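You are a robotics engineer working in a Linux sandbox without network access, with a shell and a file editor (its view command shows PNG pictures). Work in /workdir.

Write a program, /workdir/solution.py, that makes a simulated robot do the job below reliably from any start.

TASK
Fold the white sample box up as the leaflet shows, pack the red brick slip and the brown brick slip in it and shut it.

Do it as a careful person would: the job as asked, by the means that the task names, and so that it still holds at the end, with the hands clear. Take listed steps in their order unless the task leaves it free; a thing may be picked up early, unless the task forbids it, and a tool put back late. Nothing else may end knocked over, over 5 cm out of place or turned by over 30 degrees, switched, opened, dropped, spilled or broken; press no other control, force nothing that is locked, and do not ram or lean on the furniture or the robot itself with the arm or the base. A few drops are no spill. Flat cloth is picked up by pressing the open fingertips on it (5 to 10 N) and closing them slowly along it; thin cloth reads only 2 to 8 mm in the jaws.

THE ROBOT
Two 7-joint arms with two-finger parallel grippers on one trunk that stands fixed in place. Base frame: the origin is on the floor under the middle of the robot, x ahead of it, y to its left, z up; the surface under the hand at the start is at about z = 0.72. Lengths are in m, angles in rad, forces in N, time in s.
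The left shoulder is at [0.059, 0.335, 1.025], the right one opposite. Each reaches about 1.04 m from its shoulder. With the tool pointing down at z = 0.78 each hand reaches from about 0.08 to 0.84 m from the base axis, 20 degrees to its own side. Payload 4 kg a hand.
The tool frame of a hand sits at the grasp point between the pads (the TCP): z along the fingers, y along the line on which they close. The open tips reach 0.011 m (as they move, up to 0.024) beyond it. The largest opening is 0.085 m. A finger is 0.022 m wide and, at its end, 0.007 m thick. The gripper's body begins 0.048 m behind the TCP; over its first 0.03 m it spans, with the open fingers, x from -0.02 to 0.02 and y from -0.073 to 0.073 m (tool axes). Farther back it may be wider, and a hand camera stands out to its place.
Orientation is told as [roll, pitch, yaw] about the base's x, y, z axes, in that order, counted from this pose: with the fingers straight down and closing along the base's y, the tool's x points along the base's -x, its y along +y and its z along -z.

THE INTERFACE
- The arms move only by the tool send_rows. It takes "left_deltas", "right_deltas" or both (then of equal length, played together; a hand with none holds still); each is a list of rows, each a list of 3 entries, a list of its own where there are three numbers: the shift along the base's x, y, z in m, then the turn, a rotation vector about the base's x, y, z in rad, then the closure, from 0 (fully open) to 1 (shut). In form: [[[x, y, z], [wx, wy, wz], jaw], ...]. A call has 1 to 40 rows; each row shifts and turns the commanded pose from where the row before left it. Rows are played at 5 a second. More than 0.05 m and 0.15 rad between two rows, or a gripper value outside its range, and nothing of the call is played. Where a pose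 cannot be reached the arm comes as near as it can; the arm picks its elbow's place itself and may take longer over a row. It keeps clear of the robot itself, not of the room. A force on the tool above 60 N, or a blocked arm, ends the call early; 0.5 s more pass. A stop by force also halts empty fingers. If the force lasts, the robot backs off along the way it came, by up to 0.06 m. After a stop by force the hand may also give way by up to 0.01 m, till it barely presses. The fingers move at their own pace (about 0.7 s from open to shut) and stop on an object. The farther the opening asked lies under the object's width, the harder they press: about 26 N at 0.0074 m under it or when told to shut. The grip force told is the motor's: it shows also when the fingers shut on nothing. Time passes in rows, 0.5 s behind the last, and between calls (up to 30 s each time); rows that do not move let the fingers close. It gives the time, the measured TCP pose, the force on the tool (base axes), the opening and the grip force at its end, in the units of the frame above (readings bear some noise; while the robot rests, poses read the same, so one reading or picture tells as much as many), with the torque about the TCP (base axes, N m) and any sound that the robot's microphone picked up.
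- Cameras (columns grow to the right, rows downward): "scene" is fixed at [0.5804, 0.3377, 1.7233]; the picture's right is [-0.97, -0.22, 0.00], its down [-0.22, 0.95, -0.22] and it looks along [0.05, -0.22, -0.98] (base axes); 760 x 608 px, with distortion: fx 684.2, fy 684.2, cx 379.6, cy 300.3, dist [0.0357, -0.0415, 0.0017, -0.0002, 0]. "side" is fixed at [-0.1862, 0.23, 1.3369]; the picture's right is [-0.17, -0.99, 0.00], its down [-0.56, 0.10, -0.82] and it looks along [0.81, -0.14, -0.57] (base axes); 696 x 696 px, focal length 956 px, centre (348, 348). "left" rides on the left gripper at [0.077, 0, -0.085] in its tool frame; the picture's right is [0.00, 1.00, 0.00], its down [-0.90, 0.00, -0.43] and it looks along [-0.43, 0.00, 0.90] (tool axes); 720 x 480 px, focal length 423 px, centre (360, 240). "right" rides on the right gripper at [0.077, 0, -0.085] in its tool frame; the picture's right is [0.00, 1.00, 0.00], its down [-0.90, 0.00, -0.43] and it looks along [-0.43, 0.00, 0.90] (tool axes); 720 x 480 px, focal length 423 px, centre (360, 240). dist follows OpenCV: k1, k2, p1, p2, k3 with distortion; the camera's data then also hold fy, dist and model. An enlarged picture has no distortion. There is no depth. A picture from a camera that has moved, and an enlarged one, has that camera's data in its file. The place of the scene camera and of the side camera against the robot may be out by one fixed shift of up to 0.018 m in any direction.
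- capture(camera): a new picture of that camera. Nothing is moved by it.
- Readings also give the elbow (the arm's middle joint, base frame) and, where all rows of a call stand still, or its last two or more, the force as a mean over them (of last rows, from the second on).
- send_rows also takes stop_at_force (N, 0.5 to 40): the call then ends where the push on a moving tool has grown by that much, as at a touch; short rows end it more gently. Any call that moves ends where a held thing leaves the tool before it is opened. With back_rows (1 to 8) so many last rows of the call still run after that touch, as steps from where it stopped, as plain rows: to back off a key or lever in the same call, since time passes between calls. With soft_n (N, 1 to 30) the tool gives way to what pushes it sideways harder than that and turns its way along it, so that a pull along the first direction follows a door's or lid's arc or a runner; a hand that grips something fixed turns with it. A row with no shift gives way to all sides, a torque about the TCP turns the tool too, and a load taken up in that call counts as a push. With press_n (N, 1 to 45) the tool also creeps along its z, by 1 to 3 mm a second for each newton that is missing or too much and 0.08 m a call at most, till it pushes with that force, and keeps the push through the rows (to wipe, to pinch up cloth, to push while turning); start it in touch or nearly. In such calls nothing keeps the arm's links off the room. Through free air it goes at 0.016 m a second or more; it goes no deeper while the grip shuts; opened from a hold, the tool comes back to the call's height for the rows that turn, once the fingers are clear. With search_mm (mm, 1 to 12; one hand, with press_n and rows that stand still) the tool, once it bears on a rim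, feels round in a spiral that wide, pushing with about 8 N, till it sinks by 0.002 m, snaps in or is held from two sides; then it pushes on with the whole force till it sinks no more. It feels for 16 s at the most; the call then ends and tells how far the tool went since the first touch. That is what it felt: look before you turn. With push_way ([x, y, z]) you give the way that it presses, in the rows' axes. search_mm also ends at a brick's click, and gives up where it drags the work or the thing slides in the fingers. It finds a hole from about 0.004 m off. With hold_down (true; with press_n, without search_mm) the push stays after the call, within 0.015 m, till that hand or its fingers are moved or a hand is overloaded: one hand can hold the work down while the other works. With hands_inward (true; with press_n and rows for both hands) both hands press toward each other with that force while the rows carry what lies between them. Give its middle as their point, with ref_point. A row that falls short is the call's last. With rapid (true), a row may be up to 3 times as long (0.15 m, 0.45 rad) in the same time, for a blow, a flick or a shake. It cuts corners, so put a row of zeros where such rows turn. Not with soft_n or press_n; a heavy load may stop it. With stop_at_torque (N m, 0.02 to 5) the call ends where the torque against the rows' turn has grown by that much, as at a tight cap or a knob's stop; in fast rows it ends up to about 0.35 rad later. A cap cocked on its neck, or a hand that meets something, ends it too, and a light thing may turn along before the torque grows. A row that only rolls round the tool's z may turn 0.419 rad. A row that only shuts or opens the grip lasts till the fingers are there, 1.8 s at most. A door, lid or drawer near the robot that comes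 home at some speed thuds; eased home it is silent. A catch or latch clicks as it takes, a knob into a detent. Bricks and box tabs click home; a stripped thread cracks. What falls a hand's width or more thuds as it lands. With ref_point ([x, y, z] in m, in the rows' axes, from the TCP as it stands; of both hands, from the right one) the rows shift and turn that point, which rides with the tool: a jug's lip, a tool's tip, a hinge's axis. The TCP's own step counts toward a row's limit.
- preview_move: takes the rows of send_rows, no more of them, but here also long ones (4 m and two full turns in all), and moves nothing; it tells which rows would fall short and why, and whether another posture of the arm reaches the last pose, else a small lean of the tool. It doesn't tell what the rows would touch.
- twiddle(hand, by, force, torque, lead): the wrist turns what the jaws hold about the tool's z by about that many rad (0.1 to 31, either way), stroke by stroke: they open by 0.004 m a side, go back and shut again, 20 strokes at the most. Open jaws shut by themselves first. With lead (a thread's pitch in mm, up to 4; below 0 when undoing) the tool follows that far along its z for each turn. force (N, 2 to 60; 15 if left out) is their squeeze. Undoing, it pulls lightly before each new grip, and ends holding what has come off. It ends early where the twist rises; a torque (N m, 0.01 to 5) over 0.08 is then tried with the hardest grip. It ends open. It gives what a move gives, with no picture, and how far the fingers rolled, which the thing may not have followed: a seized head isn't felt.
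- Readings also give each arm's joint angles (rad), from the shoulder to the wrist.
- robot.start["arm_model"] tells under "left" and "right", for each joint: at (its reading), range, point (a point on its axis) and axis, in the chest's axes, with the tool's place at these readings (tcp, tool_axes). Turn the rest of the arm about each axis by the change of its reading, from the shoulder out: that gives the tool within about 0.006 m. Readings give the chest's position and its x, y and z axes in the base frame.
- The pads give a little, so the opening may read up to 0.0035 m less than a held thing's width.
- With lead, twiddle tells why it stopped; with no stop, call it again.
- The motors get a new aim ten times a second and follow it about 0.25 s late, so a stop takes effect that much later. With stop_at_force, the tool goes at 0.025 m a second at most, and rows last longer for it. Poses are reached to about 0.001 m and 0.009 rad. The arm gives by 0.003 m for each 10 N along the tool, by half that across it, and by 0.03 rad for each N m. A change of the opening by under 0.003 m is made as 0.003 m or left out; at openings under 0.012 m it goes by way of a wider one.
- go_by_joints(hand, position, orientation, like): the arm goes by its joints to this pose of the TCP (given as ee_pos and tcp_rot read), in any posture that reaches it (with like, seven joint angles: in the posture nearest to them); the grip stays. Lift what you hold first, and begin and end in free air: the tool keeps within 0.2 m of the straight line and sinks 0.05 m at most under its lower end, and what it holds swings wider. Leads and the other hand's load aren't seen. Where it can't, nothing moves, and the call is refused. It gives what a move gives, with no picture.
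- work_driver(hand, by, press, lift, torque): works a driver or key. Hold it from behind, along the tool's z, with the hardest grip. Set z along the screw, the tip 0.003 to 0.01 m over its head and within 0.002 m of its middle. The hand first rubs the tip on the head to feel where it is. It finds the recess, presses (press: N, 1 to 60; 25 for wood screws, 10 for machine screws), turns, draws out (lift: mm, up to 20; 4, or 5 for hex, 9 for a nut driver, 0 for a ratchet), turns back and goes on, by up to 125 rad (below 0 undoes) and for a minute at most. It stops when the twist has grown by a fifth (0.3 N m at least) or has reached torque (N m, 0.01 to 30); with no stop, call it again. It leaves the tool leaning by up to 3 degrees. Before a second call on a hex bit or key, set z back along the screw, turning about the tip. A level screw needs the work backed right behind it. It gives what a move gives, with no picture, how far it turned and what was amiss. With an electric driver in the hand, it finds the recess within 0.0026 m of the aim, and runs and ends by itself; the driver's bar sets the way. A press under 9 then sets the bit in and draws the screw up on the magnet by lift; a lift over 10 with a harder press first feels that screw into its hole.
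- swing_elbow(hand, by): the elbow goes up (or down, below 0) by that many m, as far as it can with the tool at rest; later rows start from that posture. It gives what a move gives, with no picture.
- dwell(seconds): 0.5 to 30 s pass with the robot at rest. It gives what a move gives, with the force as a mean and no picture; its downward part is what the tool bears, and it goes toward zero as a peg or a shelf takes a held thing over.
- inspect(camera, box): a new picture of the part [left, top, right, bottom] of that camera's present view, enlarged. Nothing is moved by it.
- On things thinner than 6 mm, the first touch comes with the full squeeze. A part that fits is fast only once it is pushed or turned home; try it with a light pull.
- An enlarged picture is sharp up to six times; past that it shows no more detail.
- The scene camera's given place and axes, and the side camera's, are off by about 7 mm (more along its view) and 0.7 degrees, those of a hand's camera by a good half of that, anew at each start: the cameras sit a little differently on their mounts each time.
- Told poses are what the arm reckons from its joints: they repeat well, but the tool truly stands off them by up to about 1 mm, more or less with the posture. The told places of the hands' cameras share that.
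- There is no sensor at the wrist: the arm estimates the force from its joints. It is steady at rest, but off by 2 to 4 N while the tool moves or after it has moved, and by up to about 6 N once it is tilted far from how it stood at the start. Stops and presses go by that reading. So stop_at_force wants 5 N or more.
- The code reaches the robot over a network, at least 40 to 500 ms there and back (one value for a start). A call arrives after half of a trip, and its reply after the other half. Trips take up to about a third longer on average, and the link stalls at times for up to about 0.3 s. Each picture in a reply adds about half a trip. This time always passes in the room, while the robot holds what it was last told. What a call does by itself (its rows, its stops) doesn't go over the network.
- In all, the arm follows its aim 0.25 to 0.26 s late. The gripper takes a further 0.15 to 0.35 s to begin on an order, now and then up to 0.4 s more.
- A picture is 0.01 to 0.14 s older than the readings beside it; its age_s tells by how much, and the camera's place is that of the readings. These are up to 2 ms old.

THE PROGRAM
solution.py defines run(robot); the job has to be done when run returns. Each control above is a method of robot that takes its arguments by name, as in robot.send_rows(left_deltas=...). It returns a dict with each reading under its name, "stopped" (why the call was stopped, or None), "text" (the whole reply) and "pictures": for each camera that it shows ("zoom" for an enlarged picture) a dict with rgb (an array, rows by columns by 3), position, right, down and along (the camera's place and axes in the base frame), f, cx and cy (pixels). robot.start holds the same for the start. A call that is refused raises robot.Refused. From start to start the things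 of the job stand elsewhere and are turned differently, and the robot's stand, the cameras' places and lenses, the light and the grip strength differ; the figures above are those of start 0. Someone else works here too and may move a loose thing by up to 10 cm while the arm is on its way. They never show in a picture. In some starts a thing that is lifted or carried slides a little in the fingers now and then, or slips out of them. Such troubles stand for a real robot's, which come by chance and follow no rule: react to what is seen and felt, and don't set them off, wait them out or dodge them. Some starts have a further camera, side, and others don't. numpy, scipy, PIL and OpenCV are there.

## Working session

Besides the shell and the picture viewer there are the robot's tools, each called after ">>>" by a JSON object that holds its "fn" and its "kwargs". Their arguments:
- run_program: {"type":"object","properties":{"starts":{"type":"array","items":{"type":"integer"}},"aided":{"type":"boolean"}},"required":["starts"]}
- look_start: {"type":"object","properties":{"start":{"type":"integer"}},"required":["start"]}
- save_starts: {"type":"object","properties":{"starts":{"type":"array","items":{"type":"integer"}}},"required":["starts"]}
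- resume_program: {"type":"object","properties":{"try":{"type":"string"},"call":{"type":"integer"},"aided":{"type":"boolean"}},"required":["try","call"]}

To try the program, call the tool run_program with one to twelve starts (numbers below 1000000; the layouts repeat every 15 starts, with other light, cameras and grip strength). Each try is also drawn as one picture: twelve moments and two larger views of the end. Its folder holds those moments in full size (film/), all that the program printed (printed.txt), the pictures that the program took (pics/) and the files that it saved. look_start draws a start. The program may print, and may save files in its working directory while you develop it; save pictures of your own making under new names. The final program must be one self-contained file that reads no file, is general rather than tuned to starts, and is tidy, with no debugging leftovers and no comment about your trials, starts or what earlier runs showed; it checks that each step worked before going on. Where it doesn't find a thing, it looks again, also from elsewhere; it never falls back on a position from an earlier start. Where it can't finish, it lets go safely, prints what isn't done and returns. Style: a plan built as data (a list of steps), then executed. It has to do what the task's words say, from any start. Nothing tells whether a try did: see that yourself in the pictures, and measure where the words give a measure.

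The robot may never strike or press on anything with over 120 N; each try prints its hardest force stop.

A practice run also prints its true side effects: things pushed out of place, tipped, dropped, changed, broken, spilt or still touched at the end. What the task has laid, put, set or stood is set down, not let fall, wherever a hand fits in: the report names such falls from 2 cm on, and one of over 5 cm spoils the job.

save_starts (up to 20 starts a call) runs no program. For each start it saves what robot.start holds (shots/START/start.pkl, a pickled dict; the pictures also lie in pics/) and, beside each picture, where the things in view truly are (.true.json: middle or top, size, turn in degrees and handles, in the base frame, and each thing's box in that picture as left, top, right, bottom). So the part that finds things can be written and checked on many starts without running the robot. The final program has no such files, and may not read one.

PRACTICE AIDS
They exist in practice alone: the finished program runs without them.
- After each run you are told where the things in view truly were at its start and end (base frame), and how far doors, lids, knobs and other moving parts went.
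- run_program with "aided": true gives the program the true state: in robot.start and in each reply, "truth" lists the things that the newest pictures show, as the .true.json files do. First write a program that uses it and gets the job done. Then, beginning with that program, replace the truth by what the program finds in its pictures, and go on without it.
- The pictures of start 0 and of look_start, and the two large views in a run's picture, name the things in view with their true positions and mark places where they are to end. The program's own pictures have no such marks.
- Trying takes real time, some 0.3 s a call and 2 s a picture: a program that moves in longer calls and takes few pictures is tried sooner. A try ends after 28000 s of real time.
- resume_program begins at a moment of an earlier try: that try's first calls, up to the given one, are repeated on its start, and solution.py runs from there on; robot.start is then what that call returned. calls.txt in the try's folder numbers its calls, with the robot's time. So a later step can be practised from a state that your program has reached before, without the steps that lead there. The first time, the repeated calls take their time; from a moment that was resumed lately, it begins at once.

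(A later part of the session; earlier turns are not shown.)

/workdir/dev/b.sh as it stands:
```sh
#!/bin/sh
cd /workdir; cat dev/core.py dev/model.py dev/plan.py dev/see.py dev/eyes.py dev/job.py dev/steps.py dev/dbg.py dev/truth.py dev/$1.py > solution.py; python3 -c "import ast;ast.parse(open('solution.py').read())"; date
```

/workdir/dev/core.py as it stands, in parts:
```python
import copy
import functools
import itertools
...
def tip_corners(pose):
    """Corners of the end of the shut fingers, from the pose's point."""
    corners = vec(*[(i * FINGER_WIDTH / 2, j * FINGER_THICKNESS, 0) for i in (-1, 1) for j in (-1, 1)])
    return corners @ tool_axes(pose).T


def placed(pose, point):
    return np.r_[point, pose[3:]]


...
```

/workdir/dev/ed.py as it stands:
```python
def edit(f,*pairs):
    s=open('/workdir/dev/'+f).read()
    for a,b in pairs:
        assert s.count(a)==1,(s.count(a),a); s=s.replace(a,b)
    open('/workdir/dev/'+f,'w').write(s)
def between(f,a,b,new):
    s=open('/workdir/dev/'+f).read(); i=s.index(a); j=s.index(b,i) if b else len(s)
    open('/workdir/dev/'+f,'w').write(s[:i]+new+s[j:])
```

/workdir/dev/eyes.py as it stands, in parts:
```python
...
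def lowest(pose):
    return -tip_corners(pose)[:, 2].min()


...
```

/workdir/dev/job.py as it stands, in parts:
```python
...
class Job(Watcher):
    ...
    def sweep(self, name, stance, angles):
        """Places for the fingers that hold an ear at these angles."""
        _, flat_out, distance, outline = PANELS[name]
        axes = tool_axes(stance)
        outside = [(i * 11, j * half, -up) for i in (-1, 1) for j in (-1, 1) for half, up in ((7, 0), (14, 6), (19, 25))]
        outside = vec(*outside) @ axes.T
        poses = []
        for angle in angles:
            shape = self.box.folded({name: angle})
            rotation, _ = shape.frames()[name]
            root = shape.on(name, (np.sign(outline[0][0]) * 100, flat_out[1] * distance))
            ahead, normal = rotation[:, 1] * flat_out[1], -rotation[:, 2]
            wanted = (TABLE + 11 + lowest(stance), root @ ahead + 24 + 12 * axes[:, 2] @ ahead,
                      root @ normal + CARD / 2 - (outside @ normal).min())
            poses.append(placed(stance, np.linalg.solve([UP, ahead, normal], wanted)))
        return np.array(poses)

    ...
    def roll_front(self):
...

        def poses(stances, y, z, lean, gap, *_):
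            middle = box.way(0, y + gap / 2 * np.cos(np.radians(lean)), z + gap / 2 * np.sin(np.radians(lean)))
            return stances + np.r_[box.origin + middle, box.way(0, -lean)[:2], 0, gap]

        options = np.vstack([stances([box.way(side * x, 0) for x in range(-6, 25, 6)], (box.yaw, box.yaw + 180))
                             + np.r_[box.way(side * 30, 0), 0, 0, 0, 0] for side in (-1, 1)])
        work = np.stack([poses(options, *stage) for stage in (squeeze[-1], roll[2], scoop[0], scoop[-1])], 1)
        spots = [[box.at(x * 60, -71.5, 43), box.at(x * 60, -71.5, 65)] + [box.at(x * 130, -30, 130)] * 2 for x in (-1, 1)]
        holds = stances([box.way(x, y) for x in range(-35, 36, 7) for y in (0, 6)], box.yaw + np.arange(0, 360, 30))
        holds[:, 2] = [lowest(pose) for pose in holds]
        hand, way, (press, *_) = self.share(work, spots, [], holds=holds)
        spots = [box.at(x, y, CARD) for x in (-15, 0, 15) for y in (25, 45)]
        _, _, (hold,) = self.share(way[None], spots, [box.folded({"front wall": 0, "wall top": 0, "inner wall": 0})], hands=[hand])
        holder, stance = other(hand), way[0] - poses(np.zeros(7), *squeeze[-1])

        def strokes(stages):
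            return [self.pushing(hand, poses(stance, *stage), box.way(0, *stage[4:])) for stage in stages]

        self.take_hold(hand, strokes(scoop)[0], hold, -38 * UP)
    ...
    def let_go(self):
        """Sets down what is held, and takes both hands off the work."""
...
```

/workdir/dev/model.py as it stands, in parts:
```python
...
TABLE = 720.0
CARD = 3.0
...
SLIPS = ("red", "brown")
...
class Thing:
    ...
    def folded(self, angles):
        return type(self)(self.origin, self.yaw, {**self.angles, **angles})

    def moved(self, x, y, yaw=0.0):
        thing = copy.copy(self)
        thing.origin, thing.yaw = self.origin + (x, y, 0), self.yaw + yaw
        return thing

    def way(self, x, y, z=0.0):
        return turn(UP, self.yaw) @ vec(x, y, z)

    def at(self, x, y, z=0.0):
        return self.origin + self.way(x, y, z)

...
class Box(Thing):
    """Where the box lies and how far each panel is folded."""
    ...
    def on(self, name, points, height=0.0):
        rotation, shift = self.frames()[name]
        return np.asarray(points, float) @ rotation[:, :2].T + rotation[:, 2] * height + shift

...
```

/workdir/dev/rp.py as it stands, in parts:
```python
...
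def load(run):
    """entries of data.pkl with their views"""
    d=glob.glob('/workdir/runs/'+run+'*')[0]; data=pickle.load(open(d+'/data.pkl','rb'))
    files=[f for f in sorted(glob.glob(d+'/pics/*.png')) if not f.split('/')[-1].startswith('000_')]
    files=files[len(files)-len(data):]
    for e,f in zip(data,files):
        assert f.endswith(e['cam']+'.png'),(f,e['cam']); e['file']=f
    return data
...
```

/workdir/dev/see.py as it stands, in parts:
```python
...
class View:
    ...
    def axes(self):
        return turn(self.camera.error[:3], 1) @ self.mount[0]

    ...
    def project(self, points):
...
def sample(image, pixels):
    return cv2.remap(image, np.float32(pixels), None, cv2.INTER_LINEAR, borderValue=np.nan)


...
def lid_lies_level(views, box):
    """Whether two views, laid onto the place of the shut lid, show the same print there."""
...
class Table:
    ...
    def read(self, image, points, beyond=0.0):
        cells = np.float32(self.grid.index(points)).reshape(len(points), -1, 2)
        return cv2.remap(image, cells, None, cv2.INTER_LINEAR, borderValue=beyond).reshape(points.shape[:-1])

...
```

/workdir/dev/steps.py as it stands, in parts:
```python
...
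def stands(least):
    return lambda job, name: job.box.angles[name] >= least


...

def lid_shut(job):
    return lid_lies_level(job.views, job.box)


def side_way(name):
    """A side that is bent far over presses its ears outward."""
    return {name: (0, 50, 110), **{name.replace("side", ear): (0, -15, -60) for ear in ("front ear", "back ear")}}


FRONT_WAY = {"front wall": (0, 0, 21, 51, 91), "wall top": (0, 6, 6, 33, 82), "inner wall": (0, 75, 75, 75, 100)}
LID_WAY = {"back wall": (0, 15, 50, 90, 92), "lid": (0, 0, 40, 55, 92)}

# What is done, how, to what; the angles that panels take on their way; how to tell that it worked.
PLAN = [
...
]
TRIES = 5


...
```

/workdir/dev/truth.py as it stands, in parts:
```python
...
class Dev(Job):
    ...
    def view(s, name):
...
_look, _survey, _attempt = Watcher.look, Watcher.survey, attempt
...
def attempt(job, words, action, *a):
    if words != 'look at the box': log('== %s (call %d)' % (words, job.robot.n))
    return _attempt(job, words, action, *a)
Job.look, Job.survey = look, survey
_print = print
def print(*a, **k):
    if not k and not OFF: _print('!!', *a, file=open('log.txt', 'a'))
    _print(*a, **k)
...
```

```bash
cd /workdir; for f in core model plan see eyes job steps; do cp dev/$f.py dev/${f}_069.bak; done; python3 - <<'E'
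import sys; sys.path.insert(0,'dev'); from ed import *
edit('core.py',('''def placed(pose, point):''','''def astride(pose, across):
    """The middle of that edge of the shut fingers' end which comes down flattest across a ridge."""
    corners = tip_corners(pose)
    low = corners[:, 2].argmin()
    edges = corners[[low ^ 1, low ^ 2]] - corners[low]
    return corners[low] + max(edges, key=lambda edge: abs(edge @ across) / (edge[2] + 0.5)) / 2


def placed(pose, point):'''))
edit('job.py',('''box.at(x * 60, -71.5, 43), box.at(x * 60, -71.5, 65)]''','''box.at(x * 60, -70.5, 43.5), box.at(x * 60, -70.5, 65)]'''),
('''        holds[:, 2] = [lowest(pose) for pose in holds]
        hand, way, (press, *_)''','''        holds[:, :3] = [box.way(0, -edge @ box.way(0, 1), -edge[2]) for edge in (astride(pose, box.way(0, 1)) for pose in holds)]
        hand, way, (press, *_)'''),
('''            wanted = (TABLE + 11 + lowest(stance), root @ ahead + 24 + 12 * axes[:, 2] @ ahead,''','''            radius = np.interp(angle, (-20, 10, 55, 90), (24, 31, 31, 24))
            wanted = (TABLE + 11 + lowest(stance), root @ ahead + radius + 12 * axes[:, 2] @ ahead,'''))
E
cat dev/see.py
```

```text
# ---------------------------------------------------------------- seeing

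class Camera:
    """How far a camera is out on its mount (degrees and mm, in its axes), and how it shows card and table."""

    def __init__(self, doubt):
        self.error, self.doubt, self.hues = np.zeros(6), np.repeat(doubt, 3), None


class View:
    def __init__(self, camera, picture, balls=()):
        self.camera = camera
        self.mount = np.array([picture[key] for key in ("right", "down", "along")]), 1000 * vec(*picture["position"])
        self.focal, self.centre = vec(picture["f"], picture.get("fy", picture["f"])), vec(picture["cx"], picture["cy"]) - 0.5
        self.dist = np.zeros(5) if picture.get("dist") is None else picture["dist"]
        light = np.log(cv2.GaussianBlur(np.float32(picture["rgb"][..., :3]), (0, 0), 0.8) + 4)
        self.hue, self.light = light[..., 0] - light[..., 2], light.mean(-1)
        self.hue[self.covered(np.reshape(balls, (-1, 4))) | (self.light < np.percentile(self.light, 90) - 2)] = np.nan

    def covered(self, balls):
        """The pixels behind these balls."""
        height, width = self.hue.shape
        pixels = np.stack(np.meshgrid(np.arange(1.5, width, 4), np.arange(1.5, height, 4)), -1)
        rays = unit(np.dstack([(pixels - self.centre) / self.focal, np.ones(pixels.shape[:2])])) @ self.axes
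        lines = balls[:, :3] - self.eye
        spans = (lines ** 2).sum(1) - balls[:, 3] ** 2
        mask = (rays @ lines[spans > 0].T > np.sqrt(spans[spans > 0])).any(-1)
        return cv2.resize(np.uint8(mask), (width, height), interpolation=cv2.INTER_NEAREST) > 0

    @property
    def axes(self):
        return turn(self.camera.error[:3], 1) @ self.mount[0]

    @property
    def eye(self):
        return self.mount[1] + self.camera.error[3:] @ self.mount[0]

    @property
    def tan(self):
        """For each pixel: 0 on card, 1 on the table, more on the slips, not a number where the robot is."""
        card, table = self.camera.hues
        return (self.hue - np.float32(card)) / np.float32(table - card)

    def project(self, points):
        seen = (points - self.eye) @ self.axes.T
        x, y = np.moveaxis(np.clip(seen[..., :2] / np.maximum(seen[..., 2:], 1), -50, 50), -1, 0)
        k1, k2, p1, p2, k3 = self.dist
        r = np.minimum(x * x + y * y, 1)
        gain = 1 + r * (k1 + r * (k2 + r * k3))
        bent = [x * gain + 2 * p1 * x * y + p2 * (r + 2 * x * x), y * gain + 2 * p2 * x * y + p1 * (r + 2 * y * y)]
        return self.centre + self.focal * np.stack(bent, -1)

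    def shadow(self, points):
        """Where points seem to lie on the table; those nearly as high as the camera are taken to be lower."""
        height = self.eye[2] - TABLE
        return self.eye + (points - self.eye) * height / np.maximum(self.eye[2] - points[..., 2:], height / 2.5)


def sample(image, pixels):
    return cv2.remap(image, np.float32(pixels), None, cv2.INTER_LINEAR, borderValue=np.nan)


class Grid:
    """Square cells on the table around a point."""

    def __init__(self, centre, reach, cell):
        self.cell, self.half = cell, int(reach / cell)
        self.corner = centre[:2] - self.half * cell
        x, y = np.meshgrid(*(self.corner[:, None] + cell * np.arange(2 * self.half + 1)))
        self.points = np.stack([x, y, np.full_like(x, TABLE)], -1)

    def index(self, points):
        return (points[..., :2] - self.corner) / self.cell

    def filled(self, solids):
        mask = np.zeros(self.points.shape[:2], np.uint8)
        for corners in solids:
            cv2.fillConvexPoly(mask, cv2.convexHull(np.int32(16 * self.index(corners))), 1, shift=4)
        return mask


def search(view, feature, thing, reach, yaws, cell, band=4):
    """Slides and turns a thing's silhouette to where a feature drops most from inside to outside of it."""
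    size = max(np.linalg.norm(view.shadow(corners) - thing.origin, axis=1).max() for corners in thing.solids())
    stencil, field = Grid(thing.origin, 1.15 * size + 3 * band * cell, cell), Grid(thing.origin, reach + 1.15 * size, cell)
    plan = feature(field.points)
    known, plan = np.float32(np.isfinite(plan)), np.float32(np.nan_to_num(plan))
    inner = slice(field.half - int(reach / cell), field.half + int(reach / cell) + 1)
    best = (-np.inf, thing)
    for yaw in yaws:
        mask = np.float32(stencil.filled([view.shadow(corners) for corners in thing.moved(0, 0, yaw).solids()]))
        rim, score = mask - cv2.GaussianBlur(mask, (0, 0), band), 0
        for side in (1, -1):
            kernel = np.maximum(side * rim, 0) / np.maximum(side * rim, 0).sum()
            total, weight = (cv2.filter2D(image, -1, kernel, borderType=cv2.BORDER_CONSTANT)[inner, inner] for image in (plan, known))
            score = score + side * (total + 0.5 * (1 - weight))
        place = field.points[inner, inner].reshape(-1, 3)[score.argmax()]
        best = max(best, (score.max(), thing.moved(*(place - thing.origin)[:2], yaw)), key=lambda found: found[0])
    return best


def shows(eye, points, thing, slabs):
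    """Whether each sight line first meets a plain face of a thing, and neither a cut edge nor nothing."""
    nearest, met = np.full(len(points), np.inf), np.full((len(points), 2), 1e3)
    for rotation, shift, outline, thickness in slabs:
        start, way = (eye - shift) @ rotation, (points - eye) @ rotation
        normals, limits = bounds(tuple(outline), thickness)
        speed = normals @ way.T + 1e-9
        steps = (limits - normals @ start)[:, None] / speed
        enter, leave = np.where(speed < 0, steps, 0).max(0), np.where(speed > 0, steps, nearest).min(0)
        hit = enter < np.minimum(leave, nearest)
        nearest[hit], met[hit] = enter[hit], start[:2] + way[hit, :2] * enter[hit, None]
    return np.isfinite(nearest) & thing.plain(met)


class Outline:
    """The points of some slabs of a thing where a view should show its plain faces end."""

    def __init__(self, view, thing, which=None):
        self.view, slabs = view, thing.slabs()
        rims = [(i, *rim(tuple(slabs[i][2]), slabs[i][3])) for i in which or range(len(slabs))]
        self.slab = np.concatenate([[i] * len(flat) for i, flat, _ in rims])
        self.flat = np.vstack([flat for _, flat, _ in rims])
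        along = np.vstack([tangents @ slabs[i][0].T for i, _, tangents in rims])
        points = self.points(slabs)
        across = unit(np.cross(along, view.eye - points))
        probes = points + vec(-2.2, -1.3, -0.2, 0.2, 1.3, 2.2)[:, None, None] * across
        plain = shows(view.eye, probes.reshape(-1, 3), thing, slabs).reshape(6, -1)
        way = 1 * (plain[:3].all(0) & ~plain[3:5].any(0)) - (plain[3:].all(0) & ~plain[1:3].any(0))
        self.pixels, self.away = view.project(points), across * way[:, None]
        self.tangent = view.project(points + along) - self.pixels
        self.normal = unit(self.tangent[:, ::-1] * (1, -1))
        self.normal *= np.sign((self.normal * (view.project(points + self.away) - self.pixels)).sum(1, keepdims=True))
        self.size = np.linalg.norm(points - view.eye, axis=1) / view.focal[0]
        self.keep((way != 0) & np.isfinite(sample(view.hue, self.pixels[None])[0]))

    def keep(self, which):
        for name in ("slab", "flat", "pixels", "away", "tangent", "normal", "size"):
            setattr(self, name, getattr(self, name)[which])

    def points(self, slabs):
        rotations, shifts = (np.array([slab[i] for slab in slabs])[self.slab] for i in (0, 1))
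        return (rotations @ self.flat[..., None])[..., 0] + shifts

    def find(self, feature, reach):
        """For each point: how sharply a feature drops within reach of it (below 0: bare table), and how many pixels outward."""
        if not len(self.flat):
            return np.zeros((2, 0))
        span = max(int(reach / np.median(self.size)), 2)
        steps = np.arange(-span - 3, span + 4)
        lines = self.pixels[:, None] + self.normal[:, None] * steps[:, None]
        profile = np.mean([sample(feature, lines + side * self.tangent[:, None]) for side in np.linspace(-2.5, 2.5, 5)], 0)
        drop = np.nan_to_num(profile[:, :-4] + profile[:, 1:-3] - profile[:, 3:-1] - profile[:, 4:]) / 2
        drop = np.maximum(drop, 0) * (1 - 0.4 * abs(steps[2:-2]) / span)
        peak = 1 + drop[:, 1:-1].argmax(1)
        before, top, after = (drop[np.arange(len(drop)), peak + i] for i in (-1, 0, 1))
        offset = steps[peak + 2] + np.clip((after - before) / np.maximum(2 * (2 * top - before - after), 1e-6), -1, 1)
        return np.where(profile.max(1) < -0.6, -0.5, top), offset

    def misses(self, slabs):
        return ((self.view.project(self.points(slabs)) - self.pixels) * self.normal).sum(1) * self.size


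def fit(views, feature, thing, reaches, cameras=(), loose=(), which=None):
    """Moves a thing, bends its loose panels and corrects the cameras till its outline lies on the edges in the views.

    Gives the thing, and how many points of its outline in view lie on an edge and how many don't.
    """
    features, loose = [feature(view) for view in views], list(loose)
    values = np.concatenate([np.zeros(3 + len(loose))] + [camera.error for camera in cameras])
    doubts = np.concatenate([[50] * 3, [4] * len(loose)] + [2 * camera.doubt for camera in cameras])

    def varied(values):
        for camera, error in zip(cameras, values[3 + len(loose):].reshape(-1, 6)):
            camera.error = error.copy()
        moved = thing.moved(*values[:3])
        return moved.folded({name: thing.angles[name] + by for name, by in zip(loose, values[3:])}) if loose else moved

    def misses(values):
        slabs = varied(values).slabs()
        return np.concatenate([outline.misses(slabs) for outline in outlines])

    for reach in reaches:
        outlines = [Outline(view, varied(values), which) for view in views]
        count = sum(len(outline.flat) for outline in outlines)
        for outline, image in zip(outlines, features):
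            drop, offset = outline.find(image, reach)
            outline.pixels += outline.normal * offset[:, None]
            outline.keep(drop > 0.27)
        values = least_squares(lambda v: np.r_[misses(v), v / doubts], values, loss="cauchy", f_scale=max(reach / 5, 0.6), max_nfev=12).x
    good = (abs(misses(values)) < 2).sum()
    return varied(values), good, count - good


def fold_to_fit(views, box, way):
    """Finds how far the panels of a way have come along it, and how far each is off it; in doubt they stay as believed."""
    features = [faces(view) for view in views]

    def likeness(shape):
        drops = [Outline(view, shape).find(image, 3)[0] for view, image in zip(views, features)]
        return (np.minimum(np.concatenate(drops), 0.7) - 0.2).sum()

    keys = np.array(list(way.values()), float).T
    steps = [a + (b - a) * share for a, b in zip(keys, keys[1:]) for share in np.linspace(0, 1, int(abs(b - a).sum() / 4) + 1)]
    best = max((box.folded(dict(zip(way, angles))) for angles in steps), key=likeness)
    for name in list(way) * 2 * (len(way) > 1):
        bends = [np.clip(best.angles[name] + by, min(way[name]), max(way[name])) for by in sorted(range(-30, 31, 3), key=abs)]
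        best = max((best.folded({name: bend}) for bend in bends), key=likeness)
    return best if likeness(best) > likeness(box) + 5 * (len(box.family(way)) - 1) else box


def faces(view):
    return -np.clip(view.tan, 0, 1.25)


def cardness(view):
    return np.clip(1 - view.tan, 0, 1)


def on_table(view, image):
    return lambda points: sample(image, view.project(points))


def guess_hues(view):
    """Of the two most common hues before the robot, card has the cooler and the table the warmer."""
    hues = on_table(view, view.hue)(Grid(vec(550, 50), 350, 5).points)
    hues = hues[np.isfinite(hues)]
    pair = np.percentile(hues, (10, 85))
    for _ in range(8):
        pair = [np.median(hues[hues < np.mean(pair)]), np.median(hues[hues >= np.mean(pair)])]
    view.camera.hues = pair


def learn_hues(view, box):
    """Takes the hue of card from within the box's outline, and that of the table from around it."""
    outline = Outline(view, box)
    card, table = (sample(view.hue, view.project(outline.points(box.slabs()) + step * outline.away)[None]) for step in (-14, 14))
    card = np.nanmedian(card)
    view.camera.hues = card, np.median(table[table > (card + np.nanpercentile(table, 70)) / 2])


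def find_box(view, box, reach, yaws):
    """Card differs from the table in hue, and from the floor beyond the table in brightness."""
    wood = view.light[view.tan > 0.6]
    bright = np.clip((view.light - (np.median(wood) if len(wood) else 0)) / 0.35, 0, 1)
    feature = on_table(view, cardness(view) * np.float32(0.4 + 0.6 * bright))
    _, box = search(view, feature, box, reach, yaws, 5)
    return search(view, feature, box, 12, range(-4, 5), 2.5)


def slipness(view, colour):
    tan = view.tan
    return np.clip((tan - 1.7) / 0.5, 0, 1) if colour == "red" else np.clip((tan - 0.95) / 0.36, 0, 1.5) * (tan < 2)


def find_slip(view, colour, slip, reach):
    feature = on_table(view, slipness(view, colour))
    _, slip = search(view, feature, slip, reach, range(-180 if any(slip.angles.values()) else 0, 180, 10), 4, 2)
    return search(view, feature, slip, 9, range(-8, 9, 2), 1.5)


def find_tilted_slip(views, colour, near):
    """Tries a slip flat, leaning and on its edge, and gives the one that suits all views best."""
    fits = []
    for (pitch, roll), view in itertools.product(((0, 0), (28, 0), (50, 0), (0, 25), (0, 60), (0, 90)), views):
        score, slip = find_slip(view, colour, Slip(near, 0, {"pitch": pitch, "roll": roll}), 70)
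        if score > 0.3:
            slip, good, bad = fit(views, lambda view: slipness(view, colour), slip, (10, 6, 4), loose=slip.angles if pitch or roll else ())
            fits.append((good / (good + bad + 10) + 0.08 * (pitch == roll == 0), slip))
    if not fits:
        raise Failed(f"the {colour} slip is not where it seemed to be")
    return max(fits, key=lambda found: found[0])[1]


def lid_lies_level(views, box):
    """Whether two views, laid onto the place of the shut lid, show the same print there."""
    flat = np.stack(np.meshgrid(np.arange(-66, 67, 1.5), np.arange(128, 238, 1.5)), -1)
    points = box.folded({"back wall": 90, "lid": 90}).on("lid", flat, -CARD / 2)
    plans = [sample(np.where(np.isnan(view.hue), np.nan, view.light), view.project(points)) for view in views]
    if np.isfinite(sum(plans)).mean() < 0.4:
        return False
    first, second = (np.nan_to_num(plan - cv2.GaussianBlur(np.nan_to_num(plan, nan=np.nanmedian(plan)), (0, 0), 8))
                     * np.isfinite(sum(plans)) for plan in plans)
    return cv2.matchTemplate(first, second[6:-6, 6:-6], cv2.TM_CCOEFF_NORMED).max() > 0.66


class Table:
    """What a view from above tells of the table around the flat box."""

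    def __init__(self, view, box):
        self.grid = grid = Grid(vec(600, 50), 600, 3)
        tan = on_table(view, view.tan)(grid.points)
        wood = cv2.morphologyEx(np.uint8(tan > 0.62), cv2.MORPH_OPEN, np.ones((3, 3)))
        card = cv2.dilate(grid.filled(box.solids()), np.ones((5, 5)))
        _, parts = cv2.connectedComponents(wood | card)
        wood &= parts == np.median(parts[card > 0])
        top = cv2.fillConvexPoly(0 * wood, cv2.convexHull(cv2.findNonZero(wood)), 1)
        self.inside = cv2.distanceTransform(top, cv2.DIST_L2, 5) * grid.cell
        self.other = top & ~wood & ~card & np.isfinite(tan)
        self.clear = cv2.distanceTransform(1 - (self.other & (self.inside > 9)), cv2.DIST_L2, 5) * grid.cell
        self.plan = np.where((self.inside > 6) & (card == 0), np.clip(1 - tan, 0, 1), np.nan).astype(np.float32)
        self.leaflet = self.find_leaflet(view, box)

    def read(self, image, points, beyond=0.0):
        cells = np.float32(self.grid.index(points)).reshape(len(points), -1, 2)
        return cv2.remap(image, cells, None, cv2.INTER_LINEAR, borderValue=beyond).reshape(points.shape[:-1])

    def find_leaflet(self, view, box):
        _, parts, sizes, _ = cv2.connectedComponentsWithStats(cv2.erode(self.other, np.ones((9, 9))))
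        if len(sizes) < 2 or sizes[1:, 4].max() * self.grid.cell ** 2 < 8000:
            return None
        paper = self.grid.points[parts == 1 + sizes[1:, 4].argmax()]
        nearest = paper[np.argsort(np.linalg.norm(paper - box.origin, axis=1))[:len(paper) // 3]].mean(0)
        away = nearest - box.origin
        leaflet = Leaflet(nearest, np.degrees(np.arctan2(away[1], away[0])) - 90)
        for reach, yaws, cell in ((200, range(-64, 65, 8), 10), (60, range(-12, 13, 3), 6), (24, range(-3, 4), 4)):
            _, leaflet = search(view, lambda points: self.read(self.plan, points, np.nan), leaflet, reach, yaws, cell, 3)
        return leaflet


def stages(box, way):
    return [box.folded(dict(zip(way, angles))) for angles in zip(*way.values())] or [box]


def measure(views, box, way):
    """Fits the panels of a way, and the sides and ears for as long as the front does not lock them."""
    box = fold_to_fit(views, box, way) if way else box
    free = [name for name in PANELS if name.endswith(("side", "ear")) and box.angles["front wall"] < 80]
    return fit(views, faces, box, (5, 3, 3), loose=[name for name in PANELS if name in [*way, *free] and abs(box.angles[name]) > 3])


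def locate(views, box, way):
    """Places the box by the panels that have not been worked on, and measures it; searches around where that goes badly."""
    rest = [i for i in range(len(PANELS)) if i not in box.family(way)]
    places = [fit(views, faces, box, (12, 6, 3), which=rest)[0]]
    fits = [measure(views, places[0], way)]
    for shape, view in itertools.product(stages(box, way), views):
        if any(good > max(2 * bad, 40) for _, good, bad in fits):
            break
        place = fit(views, faces, find_box(view, shape, 120, range(-30, 31, 6))[1], (12, 6, 3), which=rest)[0]
        if all(np.linalg.norm(place.origin - known.origin) > 3 for known in places):
            places.append(place)
            fits.append(measure(views, place, way))
    return max(fits, key=lambda found: found[1] - found[2] / 3 + 15 * (found is fits[0]))
```

```bash
cd /workdir; dev/b.sh e2; cat > /tmp/lid.py <<'E'
import sys; sys.path.insert(0,'dev'); from rp import *
S.OFF=True
import cv2
mt=cv2.matchTemplate; last=[0]
def spy(*a):
    r=mt(*a); last[0]=r.max(); return r
cv2.matchTemplate=spy
for d in sorted(glob.glob('runs/06[469]_start*')):
    try: data=load(d[5:])
    except Exception as e: print(d,'skip'); continue
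    pairs=[(a,b) for a,b in zip(data,data[1:]) if a['cam']=='left' and b['cam']=='right' and 'look' in a['by'] and a['truth']]
    out=[]
    for a,b in pairs[-3:]:
        t=S.Box(*b['truth']); last[0]=-1
        S.lid_lies_level([view(a),view(b)],t.moved(1,1)); out.append('%d+%d:%.2f'%(t.angles['back wall'],t.angles['lid'],last[0]))
    print(d[5:],*out)
E
OMP_NUM_THREADS=1 python3 /tmp/lid.py
```

```text
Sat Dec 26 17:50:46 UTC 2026
064_start103 12+0:-1.00 90+91:0.91 90+91:0.93
064_start18 0+0:0.18 12+0:0.48 90+91:0.84
064_start35 90+91:0.90 90+91:0.90 90+91:0.89
064_start52 0+0:0.18 12+0:0.32 90+91:0.87
064_start69 86+92:0.94 86+92:0.93 86+92:0.94
064_start86 86+93:0.95 86+93:0.97 86+93:0.96
066_start120 0+0:0.37 12+0:0.57 90+92:0.80
066_start139 0+0:0.10 12+0:0.71 86+93:0.99
066_start156 0+0:0.30 12+0:0.43 86+93:0.96
066_start175 51+43:0.06 51+43:0.07 90+91:0.94
066_start192 0+0:0.52 12+0:0.57 90+91:0.91
066_start209 0+0:0.16 12+0:0.53 90+91:0.91
066_start213 0+0:0.12 11+0:0.64 90+91:0.90
066_start238 0+0:0.31 0+0:0.21 0+0:0.45
066_start241 9+4:0.47 90+92:0.93 87+94:0.89
066_start264 0+0:-1.00 11+0:0.40 90+91:0.94
069_start301 0+0:0.48 12+0:0.60 90+92:0.85
069_start313 0+0:0.04 11+0:-1.00 86+92:0.95
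069_start317 0+0:0.04 12+0:0.27 90+91:0.89
069_start335 0+0:0.38 11+0:0.54 86+93:0.97
069_start352 0+0:0.41 12+0:0.42 90+91:0.88
069_start369 0+0:0.46 9+4:0.45 86+92:0.94
069_start386 0+0:0.43 11+2:0.49 90+91:0.94
069_start404 0+0:0.58 11+0:0.62 86+92:0.95
```

```bash
cd /workdir; (OMP_NUM_THREADS=1 python3 dev/off.py "range(0,8)" > /tmp/o1.txt 2>&1 &) ; OMP_NUM_THREADS=1 python3 dev/off.py "range(8,15)" > /tmp/o2.txt 2>&1; sleep 20; cat /tmp/o1.txt /tmp/o2.txt | grep -v leaf | cut -c1-200
```

```text
0 cpu 11 robot 384 end [567,124,-33]
1 cpu 12 robot 401 end [559,36,-66]
2 cpu 10 robot 396 end [590,121,-73]
  travel room 7 roll_front; at end: between 40 things [295,144] ease [22,33]
3 cpu 11 robot 416 end [572,109,-40]
4 cpu 11 robot 423 end [572,120,-38]
5 cpu 11 robot 407 end [551,170,-58]
6 cpu 9 robot 410 end [581,137,-57]
7 cpu 10 robot 405 end [553,199,-53]
8 cpu 13 robot 412 end [570,111,-38]
  travel room 6 approach; at end: between 20 things [119,260] ease [-13,24]
9 cpu 11 robot 416 end [573,137,-57]
10 cpu 13 robot 384 end [559,117,-57]
11 cpu 10 robot 414 end [574,140,-57]
12 cpu 12 robot 399 end [585,121,-37]
13 cpu 11 robot 403 end [589,85,-92]
14 cpu 10 robot 422 end [615,160,-42]
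```

```bash
cd /workdir; cat > /tmp/lid2.py <<'E'
import sys; sys.path.insert(0,'dev'); from rp import *
S.OFF=True
ims=[]
for d in sorted(glob.glob('runs/06[469]_start*')):
    try: data=load(d[5:])
    except Exception as e: print(d,'skip'); continue
    pairs=[(a,b) for a,b in zip(data,data[1:]) if a['cam']=='left' and b['cam']=='right' and 'look' in a['by'] and a['truth']]
    out=[]
    for a,b in pairs[-2:]:
        box=S.Box(*b['truth'])
        flat = np.stack(np.meshgrid(np.arange(-66, 67, 1.5), np.arange(128, 238, 1.5)), -1)
        points = box.folded({"back wall": 90, "lid": 90}).on("lid", flat, -1.5)
        r=[]
        for e in (a,b):
            v=view(e); t=S.sample(v.tan,v.project(points)); r.append('%.2f/%.2f'%(np.mean(t>1.7),np.mean(t>0.8)))
        out.append('%d+%d: %s'%(box.angles['back wall'],box.angles['lid'],r))
    ims.append(cv2.resize(cv2.remap(cv2.imread(b['file']),np.float32(v.project(points)),None,1),None,fx=2,fy=2))
    print(d[5:],*out)
cv2.imwrite('v/a.png',np.vstack([np.hstack(ims[i:i+8]) for i in (0,8,16)]))
E
OMP_NUM_THREADS=1 python3 /tmp/lid2.py
```

```text
064_start103 90+91: ['0.07/0.17', '0.09/0.17'] 90+91: ['0.07/0.17', '0.09/0.17']
064_start18 12+0: ['0.28/0.49', '0.28/0.58'] 90+91: ['0.07/0.16', '0.08/0.17']
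064_start35 90+91: ['0.08/0.16', '0.08/0.17'] 90+91: ['0.07/0.16', '0.08/0.17']
064_start52 12+0: ['0.25/0.48', '0.29/0.58'] 90+91: ['0.07/0.16', '0.09/0.17']
064_start69 86+92: ['0.08/0.18', '0.07/0.17'] 86+92: ['0.08/0.18', '0.08/0.16']
064_start86 86+93: ['0.09/0.18', '0.10/0.18'] 86+93: ['0.09/0.18', '0.09/0.18']
066_start120 12+0: ['0.27/0.47', '0.29/0.58'] 90+92: ['0.07/0.16', '0.09/0.18']
066_start139 12+0: ['0.26/0.44', '0.29/0.58'] 86+93: ['0.09/0.17', '0.07/0.17']
066_start156 12+0: ['0.26/0.55', '0.31/0.61'] 86+93: ['0.08/0.18', '0.07/0.17']
066_start175 51+43: ['0.12/0.17', '0.02/0.16'] 90+91: ['0.09/0.17', '0.08/0.17']
066_start192 12+0: ['0.26/0.49', '0.28/0.57'] 90+91: ['0.09/0.17', '0.09/0.16']
066_start209 12+0: ['0.25/0.41', '0.29/0.58'] 90+91: ['0.08/0.16', '0.08/0.17']
066_start213 11+0: ['0.26/0.46', '0.29/0.58'] 90+91: ['0.07/0.16', '0.07/0.17']
066_start238 0+0: ['0.00/0.00', '0.00/0.00'] 0+0: ['0.00/0.00', '0.00/0.00']
066_start241 90+92: ['0.08/0.16', '0.08/0.16'] 87+94: ['0.09/0.17', '0.08/0.17']
066_start264 11+0: ['0.27/0.55', '0.31/0.60'] 90+91: ['0.09/0.17', '0.09/0.17']
069_start301 12+0: ['0.26/0.55', '0.30/0.57'] 90+92: ['0.07/0.16', '0.09/0.17']
069_start313 11+0: ['0.11/0.16', '0.31/0.61'] 86+92: ['0.09/0.18', '0.09/0.17']
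069_start317 12+0: ['0.27/0.59', '0.29/0.57'] 90+91: ['0.09/0.17', '0.10/0.18']
069_start335 11+0: ['0.27/0.53', '0.31/0.61'] 86+93: ['0.10/0.17', '0.10/0.17']
069_start352 12+0: ['0.25/0.46', '0.27/0.56'] 90+91: ['0.09/0.17', '0.10/0.18']
069_start369 9+4: ['0.26/0.56', '0.31/0.60'] 86+92: ['0.08/0.18', '0.08/0.18']
069_start386 11+2: ['0.27/0.55', '0.33/0.61'] 90+91: ['0.09/0.17', '0.09/0.17']
069_start404 11+0: ['0.26/0.45', '0.29/0.58'] 86+92: ['0.09/0.18', '0.07/0.16']
```

View /workdir/v/a.png

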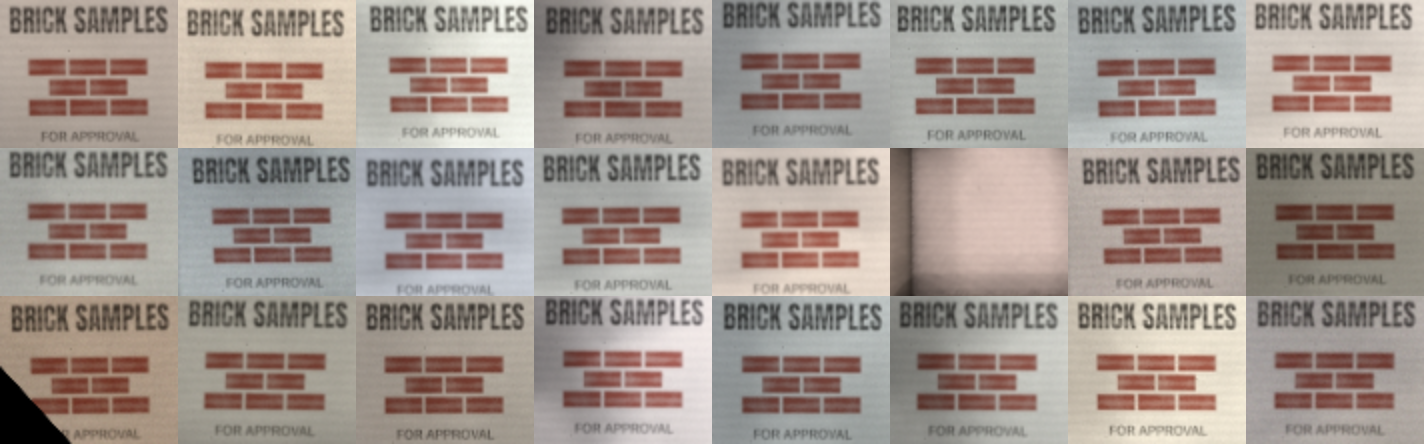

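```bash
cd /workdir; python3 - <<'E'
import sys; sys.path.insert(0,'dev'); from ed import *
between('see.py','def lid_lies_level','class Table:','''def lid_lies_level(views, box):
    """Whether two views, laid onto the place of the shut lid, show the same print there, and not the slips."""
    flat = np.stack(np.meshgrid(np.arange(-66, 67, 1.5), np.arange(128, 238, 1.5)), -1)
    points = box.folded({"back wall": 90, "lid": 90}).on("lid", flat, -CARD / 2)
    tans = np.array([sample(view.tan, view.project(points)) for view in views])
    seen = np.isfinite(tans).all(0)
    if seen.mean() < 0.4 or (tans > 0.8).mean((1, 2)).max() > 0.35:
        return False
    plans = [sample(view.light, view.project(points)) for view in views]
    plans = [np.where(seen, plan, np.median(plan[seen])) for plan in plans]
    first, second = ((plan - cv2.GaussianBlur(plan, (0, 0), 8)) * seen for plan in plans)
    return cv2.matchTemplate(first, second[6:-6, 6:-6], cv2.TM_CCOEFF_NORMED).max() > 0.66


''')
edit('core.py',('import copy\n','import collections\nimport copy\n'))
between('steps.py','# What is done, how',None,'''# What is done, how and to what; the angles that panels take on their way; how to tell that it has worked.
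Step = collections.namedtuple("Step", "words action arguments way worked")
PLAN = [
    *[Step(f"fold the {name} up", Job.fold_side, (name,), side_way(name), stands(66))
      for name in ("left side", "right side")],
    *[Step(f"fold the {name} in", Job.fold_ear, (name,), {name: (-80, 130)}, stands(66))
      for name in ("right back ear", "right front ear", "left front ear", "left back ear")],
    Step("crease the front", Job.raise_front, (), FRONT_WAY, front_raised),
    Step("roll the front over the ears and lock it", Job.roll_front, (), FRONT_WAY, front_locked),
    Step("pack the red slip", Job.pack, ("red",), {}, Job.packed),
    Step("push the red slip aside", Job.push_aside, ("red",), {}, lies_aside),
    Step("pack the brown slip", Job.pack, ("brown",), {}, Job.packed),
    Step("bring the lid within reach", Job.draw_near, (), {}, within_reach),
    *[Step(f"fold the {name} up", Job.fold_lid_flap, (name,), {name: (0, 130)}, stands(least))
      for name, least in (("right lid wing", 76), ("left lid wing", 76), ("lid flap", 48))],
    *[Step(f"have the {colour} slip in the box", Job.pack, (colour,), {}, Job.packed) for colour in SLIPS],
    Step("crease the back wall", Job.crease_back, (), LID_WAY, back_creased),
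    Step("shut the lid", Job.shut_lid, (), LID_WAY, lid_shut),
]


def attempt(job, words, action, *arguments):
    """Tells whether an action ran to its end; if not, whatever the reason, the hands let go."""
    try:
        action(job, *arguments)
        return True
    except Exception as trouble:
        print(f"{words}: {trouble}")
    try:
        job.let_go()
    except (Failed, job.arms.robot.Refused) as trouble:
        print(f"let go: {trouble}")
    return False


def carry_out(job, step):
    """Tries a step, in another posture each time, till a look shows that it has worked; tells whether it has."""
    job.tried = []
    for _ in range(TRIES):
        job.chosen = None
        attempt(job, step.words, step.action, *step.arguments)
        if not any(attempt(job, "look at the box", Job.look, step.way) for _ in range(2)):
            return False
        if step.worked(job, *step.arguments):
            return True
        job.tried += [job.chosen] if job.chosen else []
    return False


def run(robot):
    job, undone = Job(robot), list(PLAN)
    if any(attempt(job, "find the things", Job.survey) for _ in range(TRIES)):
        while undone and carry_out(job, undone[0]):
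            undone.pop(0)
    print("Not done: " + "; ".join(step.words for step in undone) if undone else "The box is packed and shut.")
''')
edit('steps.py',('''def lid_shut(job):''','''def back_creased(job):
    return job.box.angles["back wall"] >= 5


def lid_shut(job):'''),('''FRONT_WAY = {''','''TRIES = 5
FRONT_WAY = {'''))
s=open('dev/truth.py').read()
s=s.replace('''    return _attempt(job, words, action, *a)
''','''    def traced(*a):
        try: action(*a)
        except Failed: raise
        except Exception:
            import traceback; print('UNEXPECTED', traceback.format_exc()); raise
    return _attempt(job, words, traced, *a)
def execute_steps(job, plan): return list(itertools.dropwhile(lambda step: carry_out(job, step), plan))
def execute(job, plan): return execute_steps(job, plan) if any(attempt(job, "find the things", Job.survey) for _ in range(TRIES)) else plan
''')
open('dev/truth.py','w').write(s)
open('dev/f.sh','w').write('''#!/bin/sh
cd /workdir; cat dev/head.py dev/core.py dev/model.py dev/plan.py dev/see.py dev/eyes.py dev/job.py dev/steps.py > solution.py; python3 -c "import solution"; wc solution.py; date
''')
open('dev/head.py','w').write('''"""Folds the white sample box, packs the two brick slips in it and shuts it.

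The box is a model of hinged panels that is fitted to the cameras' pictures. For each fold one hand
holds the box down while the other bends a panel; PLAN, at the end, lists the steps and their checks.
Lengths are in mm, angles in degrees and forces in N.
"""
''')
E
chmod +x dev/f.sh; dev/f.sh; dev/b.sh e2; OMP_NUM_THREADS=1 python3 /tmp/lid.py | tr '\n' ';' | sed 's/_start//g'; for d in runs/06[469]*; do [ -f $d/pics/000_side.png ] || echo "noside $d"; done
```

```text
 1865 12633 98089 solution.py
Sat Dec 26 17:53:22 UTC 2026
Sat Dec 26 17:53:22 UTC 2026
064103 12+0:-1.00 90+91:0.91 90+91:0.93;06418 0+0:-1.00 12+0:-1.00 90+91:0.84;06435 90+91:0.90 90+91:0.90 90+91:0.89;06452 0+0:-1.00 12+0:-1.00 90+91:0.87;06469 86+92:0.94 86+92:0.93 86+92:0.94;06486 86+93:0.95 86+93:0.97 86+93:0.96;066120 0+0:-1.00 12+0:-1.00 90+92:0.80;066139 0+0:-1.00 12+0:-1.00 86+93:0.99;066156 0+0:-1.00 12+0:-1.00 86+93:0.96;066175 51+43:0.06 51+43:0.07 90+91:0.94;066192 0+0:-1.00 12+0:-1.00 90+91:0.91;066209 0+0:-1.00 12+0:-1.00 90+91:0.91;066213 0+0:-1.00 11+0:-1.00 90+91:0.90;066238 0+0:0.31 0+0:0.21 0+0:0.45;066241 9+4:-1.00 90+92:0.93 87+94:0.89;066264 0+0:-1.00 11+0:-1.00 90+91:0.94;069301 0+0:-1.00 12+0:-1.00 90+92:0.85;069313 0+0:-1.00 11+0:-1.00 86+92:0.95;069317 0+0:-1.00 12+0:-1.00 90+91:0.89;069335 0+0:-1.00 11+0:-1.00 86+93:0.97;069352 0+0:-1.00 12+0:-1.00 90+91:0.88;069369 0+0:-1.00 9+4:-1.00 86+92:0.94;069386 0+0:-1.00 11+2:-1.00 90+91:0.94;069404 0+0:-1.00 11+0:-1.00 86+92:0.95;
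```

>>> {"fn": "run_program", "kwargs": {"starts": [422,431,442,453,474,480,499,516,533,550], "aided": true}}

```text
start 422: the program ran to its end; ended at 551 s after 239 calls; force stops 0; side effects: none; picture: runs/072_start422/film.png
truly, at the start (base frame, m): white sample box middle [0.596, 0.158, 0.721], turned -73.0 degrees; red brick slip middle [0.381, -0.023, 0.73], turned 143.0 degrees; white sample box inside top [0.598, 0.158, 0.723], turned -73.0 degrees; brown brick slip middle [0.522, -0.074, 0.73], turned 40.0 degrees; white sample box left front ear middle [0.475, 0.225, 0.721], turned to 0.0 degrees (shut 90.0, open 0.0); white sample box left side middle [0.566, 0.254, 0.721], turned to 0.0 degrees (shut 90.0, open 0.0); white sample box front wall middle [0.506, 0.129, 0.721], turned to -0.0 degrees (shut 90.0, open 0.0); white sample box wall top middle [0.485, 0.123, 0.721], turned to 0.0 degrees (shut 90.0, open 0.0); white sample box inner wall middle [0.463, 0.116, 0.721], turned to 0.0 degrees (shut 90.0, open 0.0); white sample box left back ear middle [0.654, 0.282, 0.721], turned to 0.0 degrees (shut 90.0, open 0.0); white sample box back wall middle [0.685, 0.186, 0.721], turned to -0.0 degrees (shut 90.0, open 0.0); white sample box right front ear middle [0.536, 0.033, 0.721], turned to 0.0 degrees (shut 90.0, open 0.0); white sample box right side middle [0.626, 0.061, 0.721], turned to 0.0 degrees (shut 90.0, open 0.0); white sample box left lid wing middle [0.745, 0.3, 0.721], turned to 0.0 degrees (shut 90.0, open 0.0); white sample box right back ear middle [0.715, 0.089, 0.721], turned to 0.0 degrees (shut 90.0, open 0.0); white sample box lid middle [0.77, 0.212, 0.721], turned to 0.0 degrees (shut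 90.0, open 0.0)
truly, at the end (base frame, m): white sample box middle [0.414, 0.059, 0.721], turned -73.0 degrees; red brick slip middle [0.408, 0.093, 0.733], turned -164.0 degrees; white sample box inside top [0.415, 0.059, 0.723], turned -73.0 degrees; brown brick slip middle [0.43, 0.03, 0.733], turned 18.0 degrees; white sample box wall top middle [0.346, 0.038, 0.761], turned to 87.9 degrees (shut 90.0, open 0.0); white sample box right front ear middle [0.363, -0.017, 0.741], turned to 89.5 degrees (shut 90.0, open 0.0); white sample box left back ear middle [0.464, 0.136, 0.741], turned to 89.8 degrees (shut 90.0, open 0.0); white sample box front wall middle [0.343, 0.037, 0.741], turned to 89.2 degrees (shut 90.0, open 0.0); white sample box right lid wing middle [0.439, -0.014, 0.743], turned to 91.5 degrees (shut 90.0, open 0.0); white sample box right side middle [0.438, -0.02, 0.741], turned to 89.3 degrees (shut 90.0, open 0.0); white sample box inner wall middle [0.349, 0.039, 0.742], turned to 91.0 degrees (shut 90.0, open 0.0); white sample box lid flap middle [0.353, 0.04, 0.739], turned to 88.0 degrees (shut 90.0, open 0.0); white sample box lid middle [0.418, 0.06, 0.757], turned to 92.3 degrees (shut 90.0, open 0.0); white sample box left lid wing middle [0.394, 0.133, 0.743], turned to 90.5 degrees (shut 90.0, open 0.0); white sample box left side middle [0.389, 0.137, 0.741], turned to 89.3 degrees (shut 90.0, open 0.0); white sample box back wall middle [0.484, 0.08, 0.741], turned to 90.4 degrees (shut 90.0, open 0.0)
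truly, parts that move: white sample box left front ear turns from 90 (shut) to 0 (open) degrees: 0 at the start, -77.8 to 151.5 on the way, 89.5 at the end; white sample box left side turns from 90 (shut) to 0 (open) degrees: 0 at the start, 0 to 161.1 on the way, 89.3 at the end; white sample box front wall turns from 90 (shut) to 0 (open) degrees: -0 at the start, -0.1 to 92.8 on the way, 89.2 at the end; white sample box wall top turns from 90 (shut) to 0 (open) degrees: 0 at the start, 0 to 91.5 on the way, 87.9 at the end; white sample box inner wall turns from 90 (shut) to 0 (open) degrees: 0 at the start, 0 to 126 on the way, 91 at the end; white sample box left back ear turns from 90 (shut) to 0 (open) degrees: 0 at the start, -77.8 to 161.9 on the way, 89.8 at the end; white sample box back wall turns from 90 (shut) to 0 (open) degrees: -0 at the start, -1.2 to 90.7 on the way, 90.4 at the end; white sample box right front ear turns from 90 (shut) to 0 (open) degrees: 0 at the start, -78.9 to 153.7 on the way, 89.5 at the end
left: []

start 431: the program ran to its end; ended at 646 s after 290 calls; force stops 0; side effects: none; picture: runs/072_start431/film.png
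truly, at the start (base frame, m): white sample box middle [0.591, 0.161, 0.721], turned -72.0 degrees; red brick slip middle [0.413, 0.035, 0.73], turned -106.0 degrees; white sample box inside top [0.592, 0.161, 0.723], turned -72.0 degrees; brown brick slip middle [0.522, -0.185, 0.73], turned -135.0 degrees; white sample box left side middle [0.559, 0.257, 0.721], turned to 0.0 degrees (shut 90.0, open 0.0); white sample box left back ear middle [0.647, 0.286, 0.721], turned to 0.0 degrees (shut 90.0, open 0.0); white sample box left front ear middle [0.469, 0.227, 0.721], turned to 0.0 degrees (shut 90.0, open 0.0); white sample box left lid wing middle [0.737, 0.306, 0.721], turned to 0.0 degrees (shut 90.0, open 0.0); white sample box front wall middle [0.502, 0.131, 0.721], turned to -0.0 degrees (shut 90.0, open 0.0); white sample box back wall middle [0.68, 0.191, 0.721], turned to -0.0 degrees (shut 90.0, open 0.0); white sample box wall top middle [0.48, 0.124, 0.721], turned to 0.0 degrees (shut 90.0, open 0.0); white sample box right front ear middle [0.533, 0.035, 0.721], turned to 0.0 degrees (shut 90.0, open 0.0); white sample box inner wall middle [0.459, 0.117, 0.721], turned to 0.0 degrees (shut 90.0, open 0.0); white sample box lid middle [0.764, 0.219, 0.721], turned to 0.0 degrees (shut 90.0, open 0.0); star knob middle [0.793, 0.48, 0.741], turned 135.0 degrees; white sample box right side middle [0.623, 0.065, 0.721], turned to 0.0 degrees (shut 90.0, open 0.0)
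truly, at the end (base frame, m): white sample box middle [0.452, 0.005, 0.721], turned -32.0 degrees; red brick slip middle [0.424, 0.031, 0.733], turned 57.0 degrees; white sample box inside top [0.453, 0.006, 0.723], turned -32.0 degrees; brown brick slip middle [0.481, -0.008, 0.733], turned -123.0 degrees; white sample box wall top middle [0.414, -0.055, 0.761], turned to 82.9 degrees (shut 90.0, open 0.0); white sample box left front ear middle [0.365, -0.025, 0.741], turned to 89.5 degrees (shut 90.0, open 0.0); white sample box front wall middle [0.412, -0.058, 0.741], turned to 89.3 degrees (shut 90.0, open 0.0); white sample box inner wall middle [0.416, -0.052, 0.742], turned to 96.0 degrees (shut 90.0, open 0.0); white sample box lid flap middle [0.418, -0.049, 0.742], turned to 88.7 degrees (shut 90.0, open 0.0); white sample box lid middle [0.454, 0.009, 0.759], turned to 91.5 degrees (shut 90.0, open 0.0); white sample box left back ear middle [0.439, 0.097, 0.741], turned to 89.5 degrees (shut 90.0, open 0.0); white sample box right front ear middle [0.463, -0.086, 0.741], turned to 89.5 degrees (shut 90.0, open 0.0); white sample box left lid wing middle [0.388, 0.048, 0.744], turned to 88.9 degrees (shut 90.0, open 0.0); white sample box left side middle [0.382, 0.048, 0.741], turned to 89.1 degrees (shut 90.0, open 0.0); white sample box back wall middle [0.491, 0.068, 0.741], turned to 90.0 degrees (shut 90.0, open 0.0); white sample box right lid wing middle [0.518, -0.033, 0.744], turned to 91.5 degrees (shut 90.0, open 0.0)
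truly, parts that move: white sample box left side turns from 90 (shut) to 0 (open) degrees: 0 at the start, 0 to 160.8 on the way, 89.1 at the end; white sample box left back ear turns from 90 (shut) to 0 (open) degrees: 0 at the start, -73.4 to 162.7 on the way, 89.5 at the end; white sample box left front ear turns from 90 (shut) to 0 (open) degrees: 0 at the start, -73.4 to 155.7 on the way, 89.5 at the end; white sample box left lid wing turns from 90 (shut) to 0 (open) degrees: 0 at the start, 0 to 170.9 on the way, 88.9 at the end; white sample box front wall turns from 90 (shut) to 0 (open) degrees: -0 at the start, -0.2 to 90.7 on the way, 89.3 at the end; white sample box back wall turns from 90 (shut) to 0 (open) degrees: -0 at the start, -0.7 to 90.6 on the way, 90 at the end; white sample box wall top turns from 90 (shut) to 0 (open) degrees: 0 at the start, 0 to 86.3 on the way, 82.9 at the end; white sample box right front ear turns from 90 (shut) to 0 (open) degrees: 0 at the start, -78.9 to 152.3 on the way, 89.5 at the end
pack the red slip: the red slip has no room where it is to go
left: []

start 442: the program ran to its end; ended at 580 s after 279 calls; force stops 0; side effects: none; picture: runs/072_start442/film.png
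truly, at the start (base frame, m): white sample box middle [0.568, 0.129, 0.721], turned -18.0 degrees; red brick slip middle [0.374, 0.018, 0.73], turned 18.0 degrees; white sample box inside top [0.568, 0.13, 0.723], turned -18.0 degrees; brown brick slip middle [0.508, -0.111, 0.73], turned 176.0 degrees; white sample box left back ear middle [0.5, 0.248, 0.721], turned to 0.0 degrees (shut 90.0, open 0.0); white sample box left lid wing middle [0.536, 0.332, 0.721], turned to 0.0 degrees (shut 90.0, open 0.0); white sample box left side middle [0.471, 0.159, 0.721], turned to 0.0 degrees (shut 90.0, open 0.0); white sample box back wall middle [0.596, 0.218, 0.721], turned to -0.0 degrees (shut 90.0, open 0.0); white sample box lid middle [0.623, 0.302, 0.721], turned to 0.0 degrees (shut 90.0, open 0.0); white sample box inner wall middle [0.526, -0.004, 0.721], turned to 0.0 degrees (shut 90.0, open 0.0); white sample box left front ear middle [0.443, 0.069, 0.721], turned to 0.0 degrees (shut 90.0, open 0.0); white sample box lid flap middle [0.648, 0.382, 0.721], turned to 0.0 degrees (shut 90.0, open 0.0); white sample box wall top middle [0.532, 0.017, 0.721], turned to 0.0 degrees (shut 90.0, open 0.0); white sample box front wall middle [0.539, 0.039, 0.721], turned to -0.0 degrees (shut 90.0, open 0.0); white sample box right back ear middle [0.692, 0.187, 0.721], turned to 0.0 degrees (shut 90.0, open 0.0); white sample box right lid wing middle [0.711, 0.277, 0.721], turned to 0.0 degrees (shut 90.0, open 0.0)
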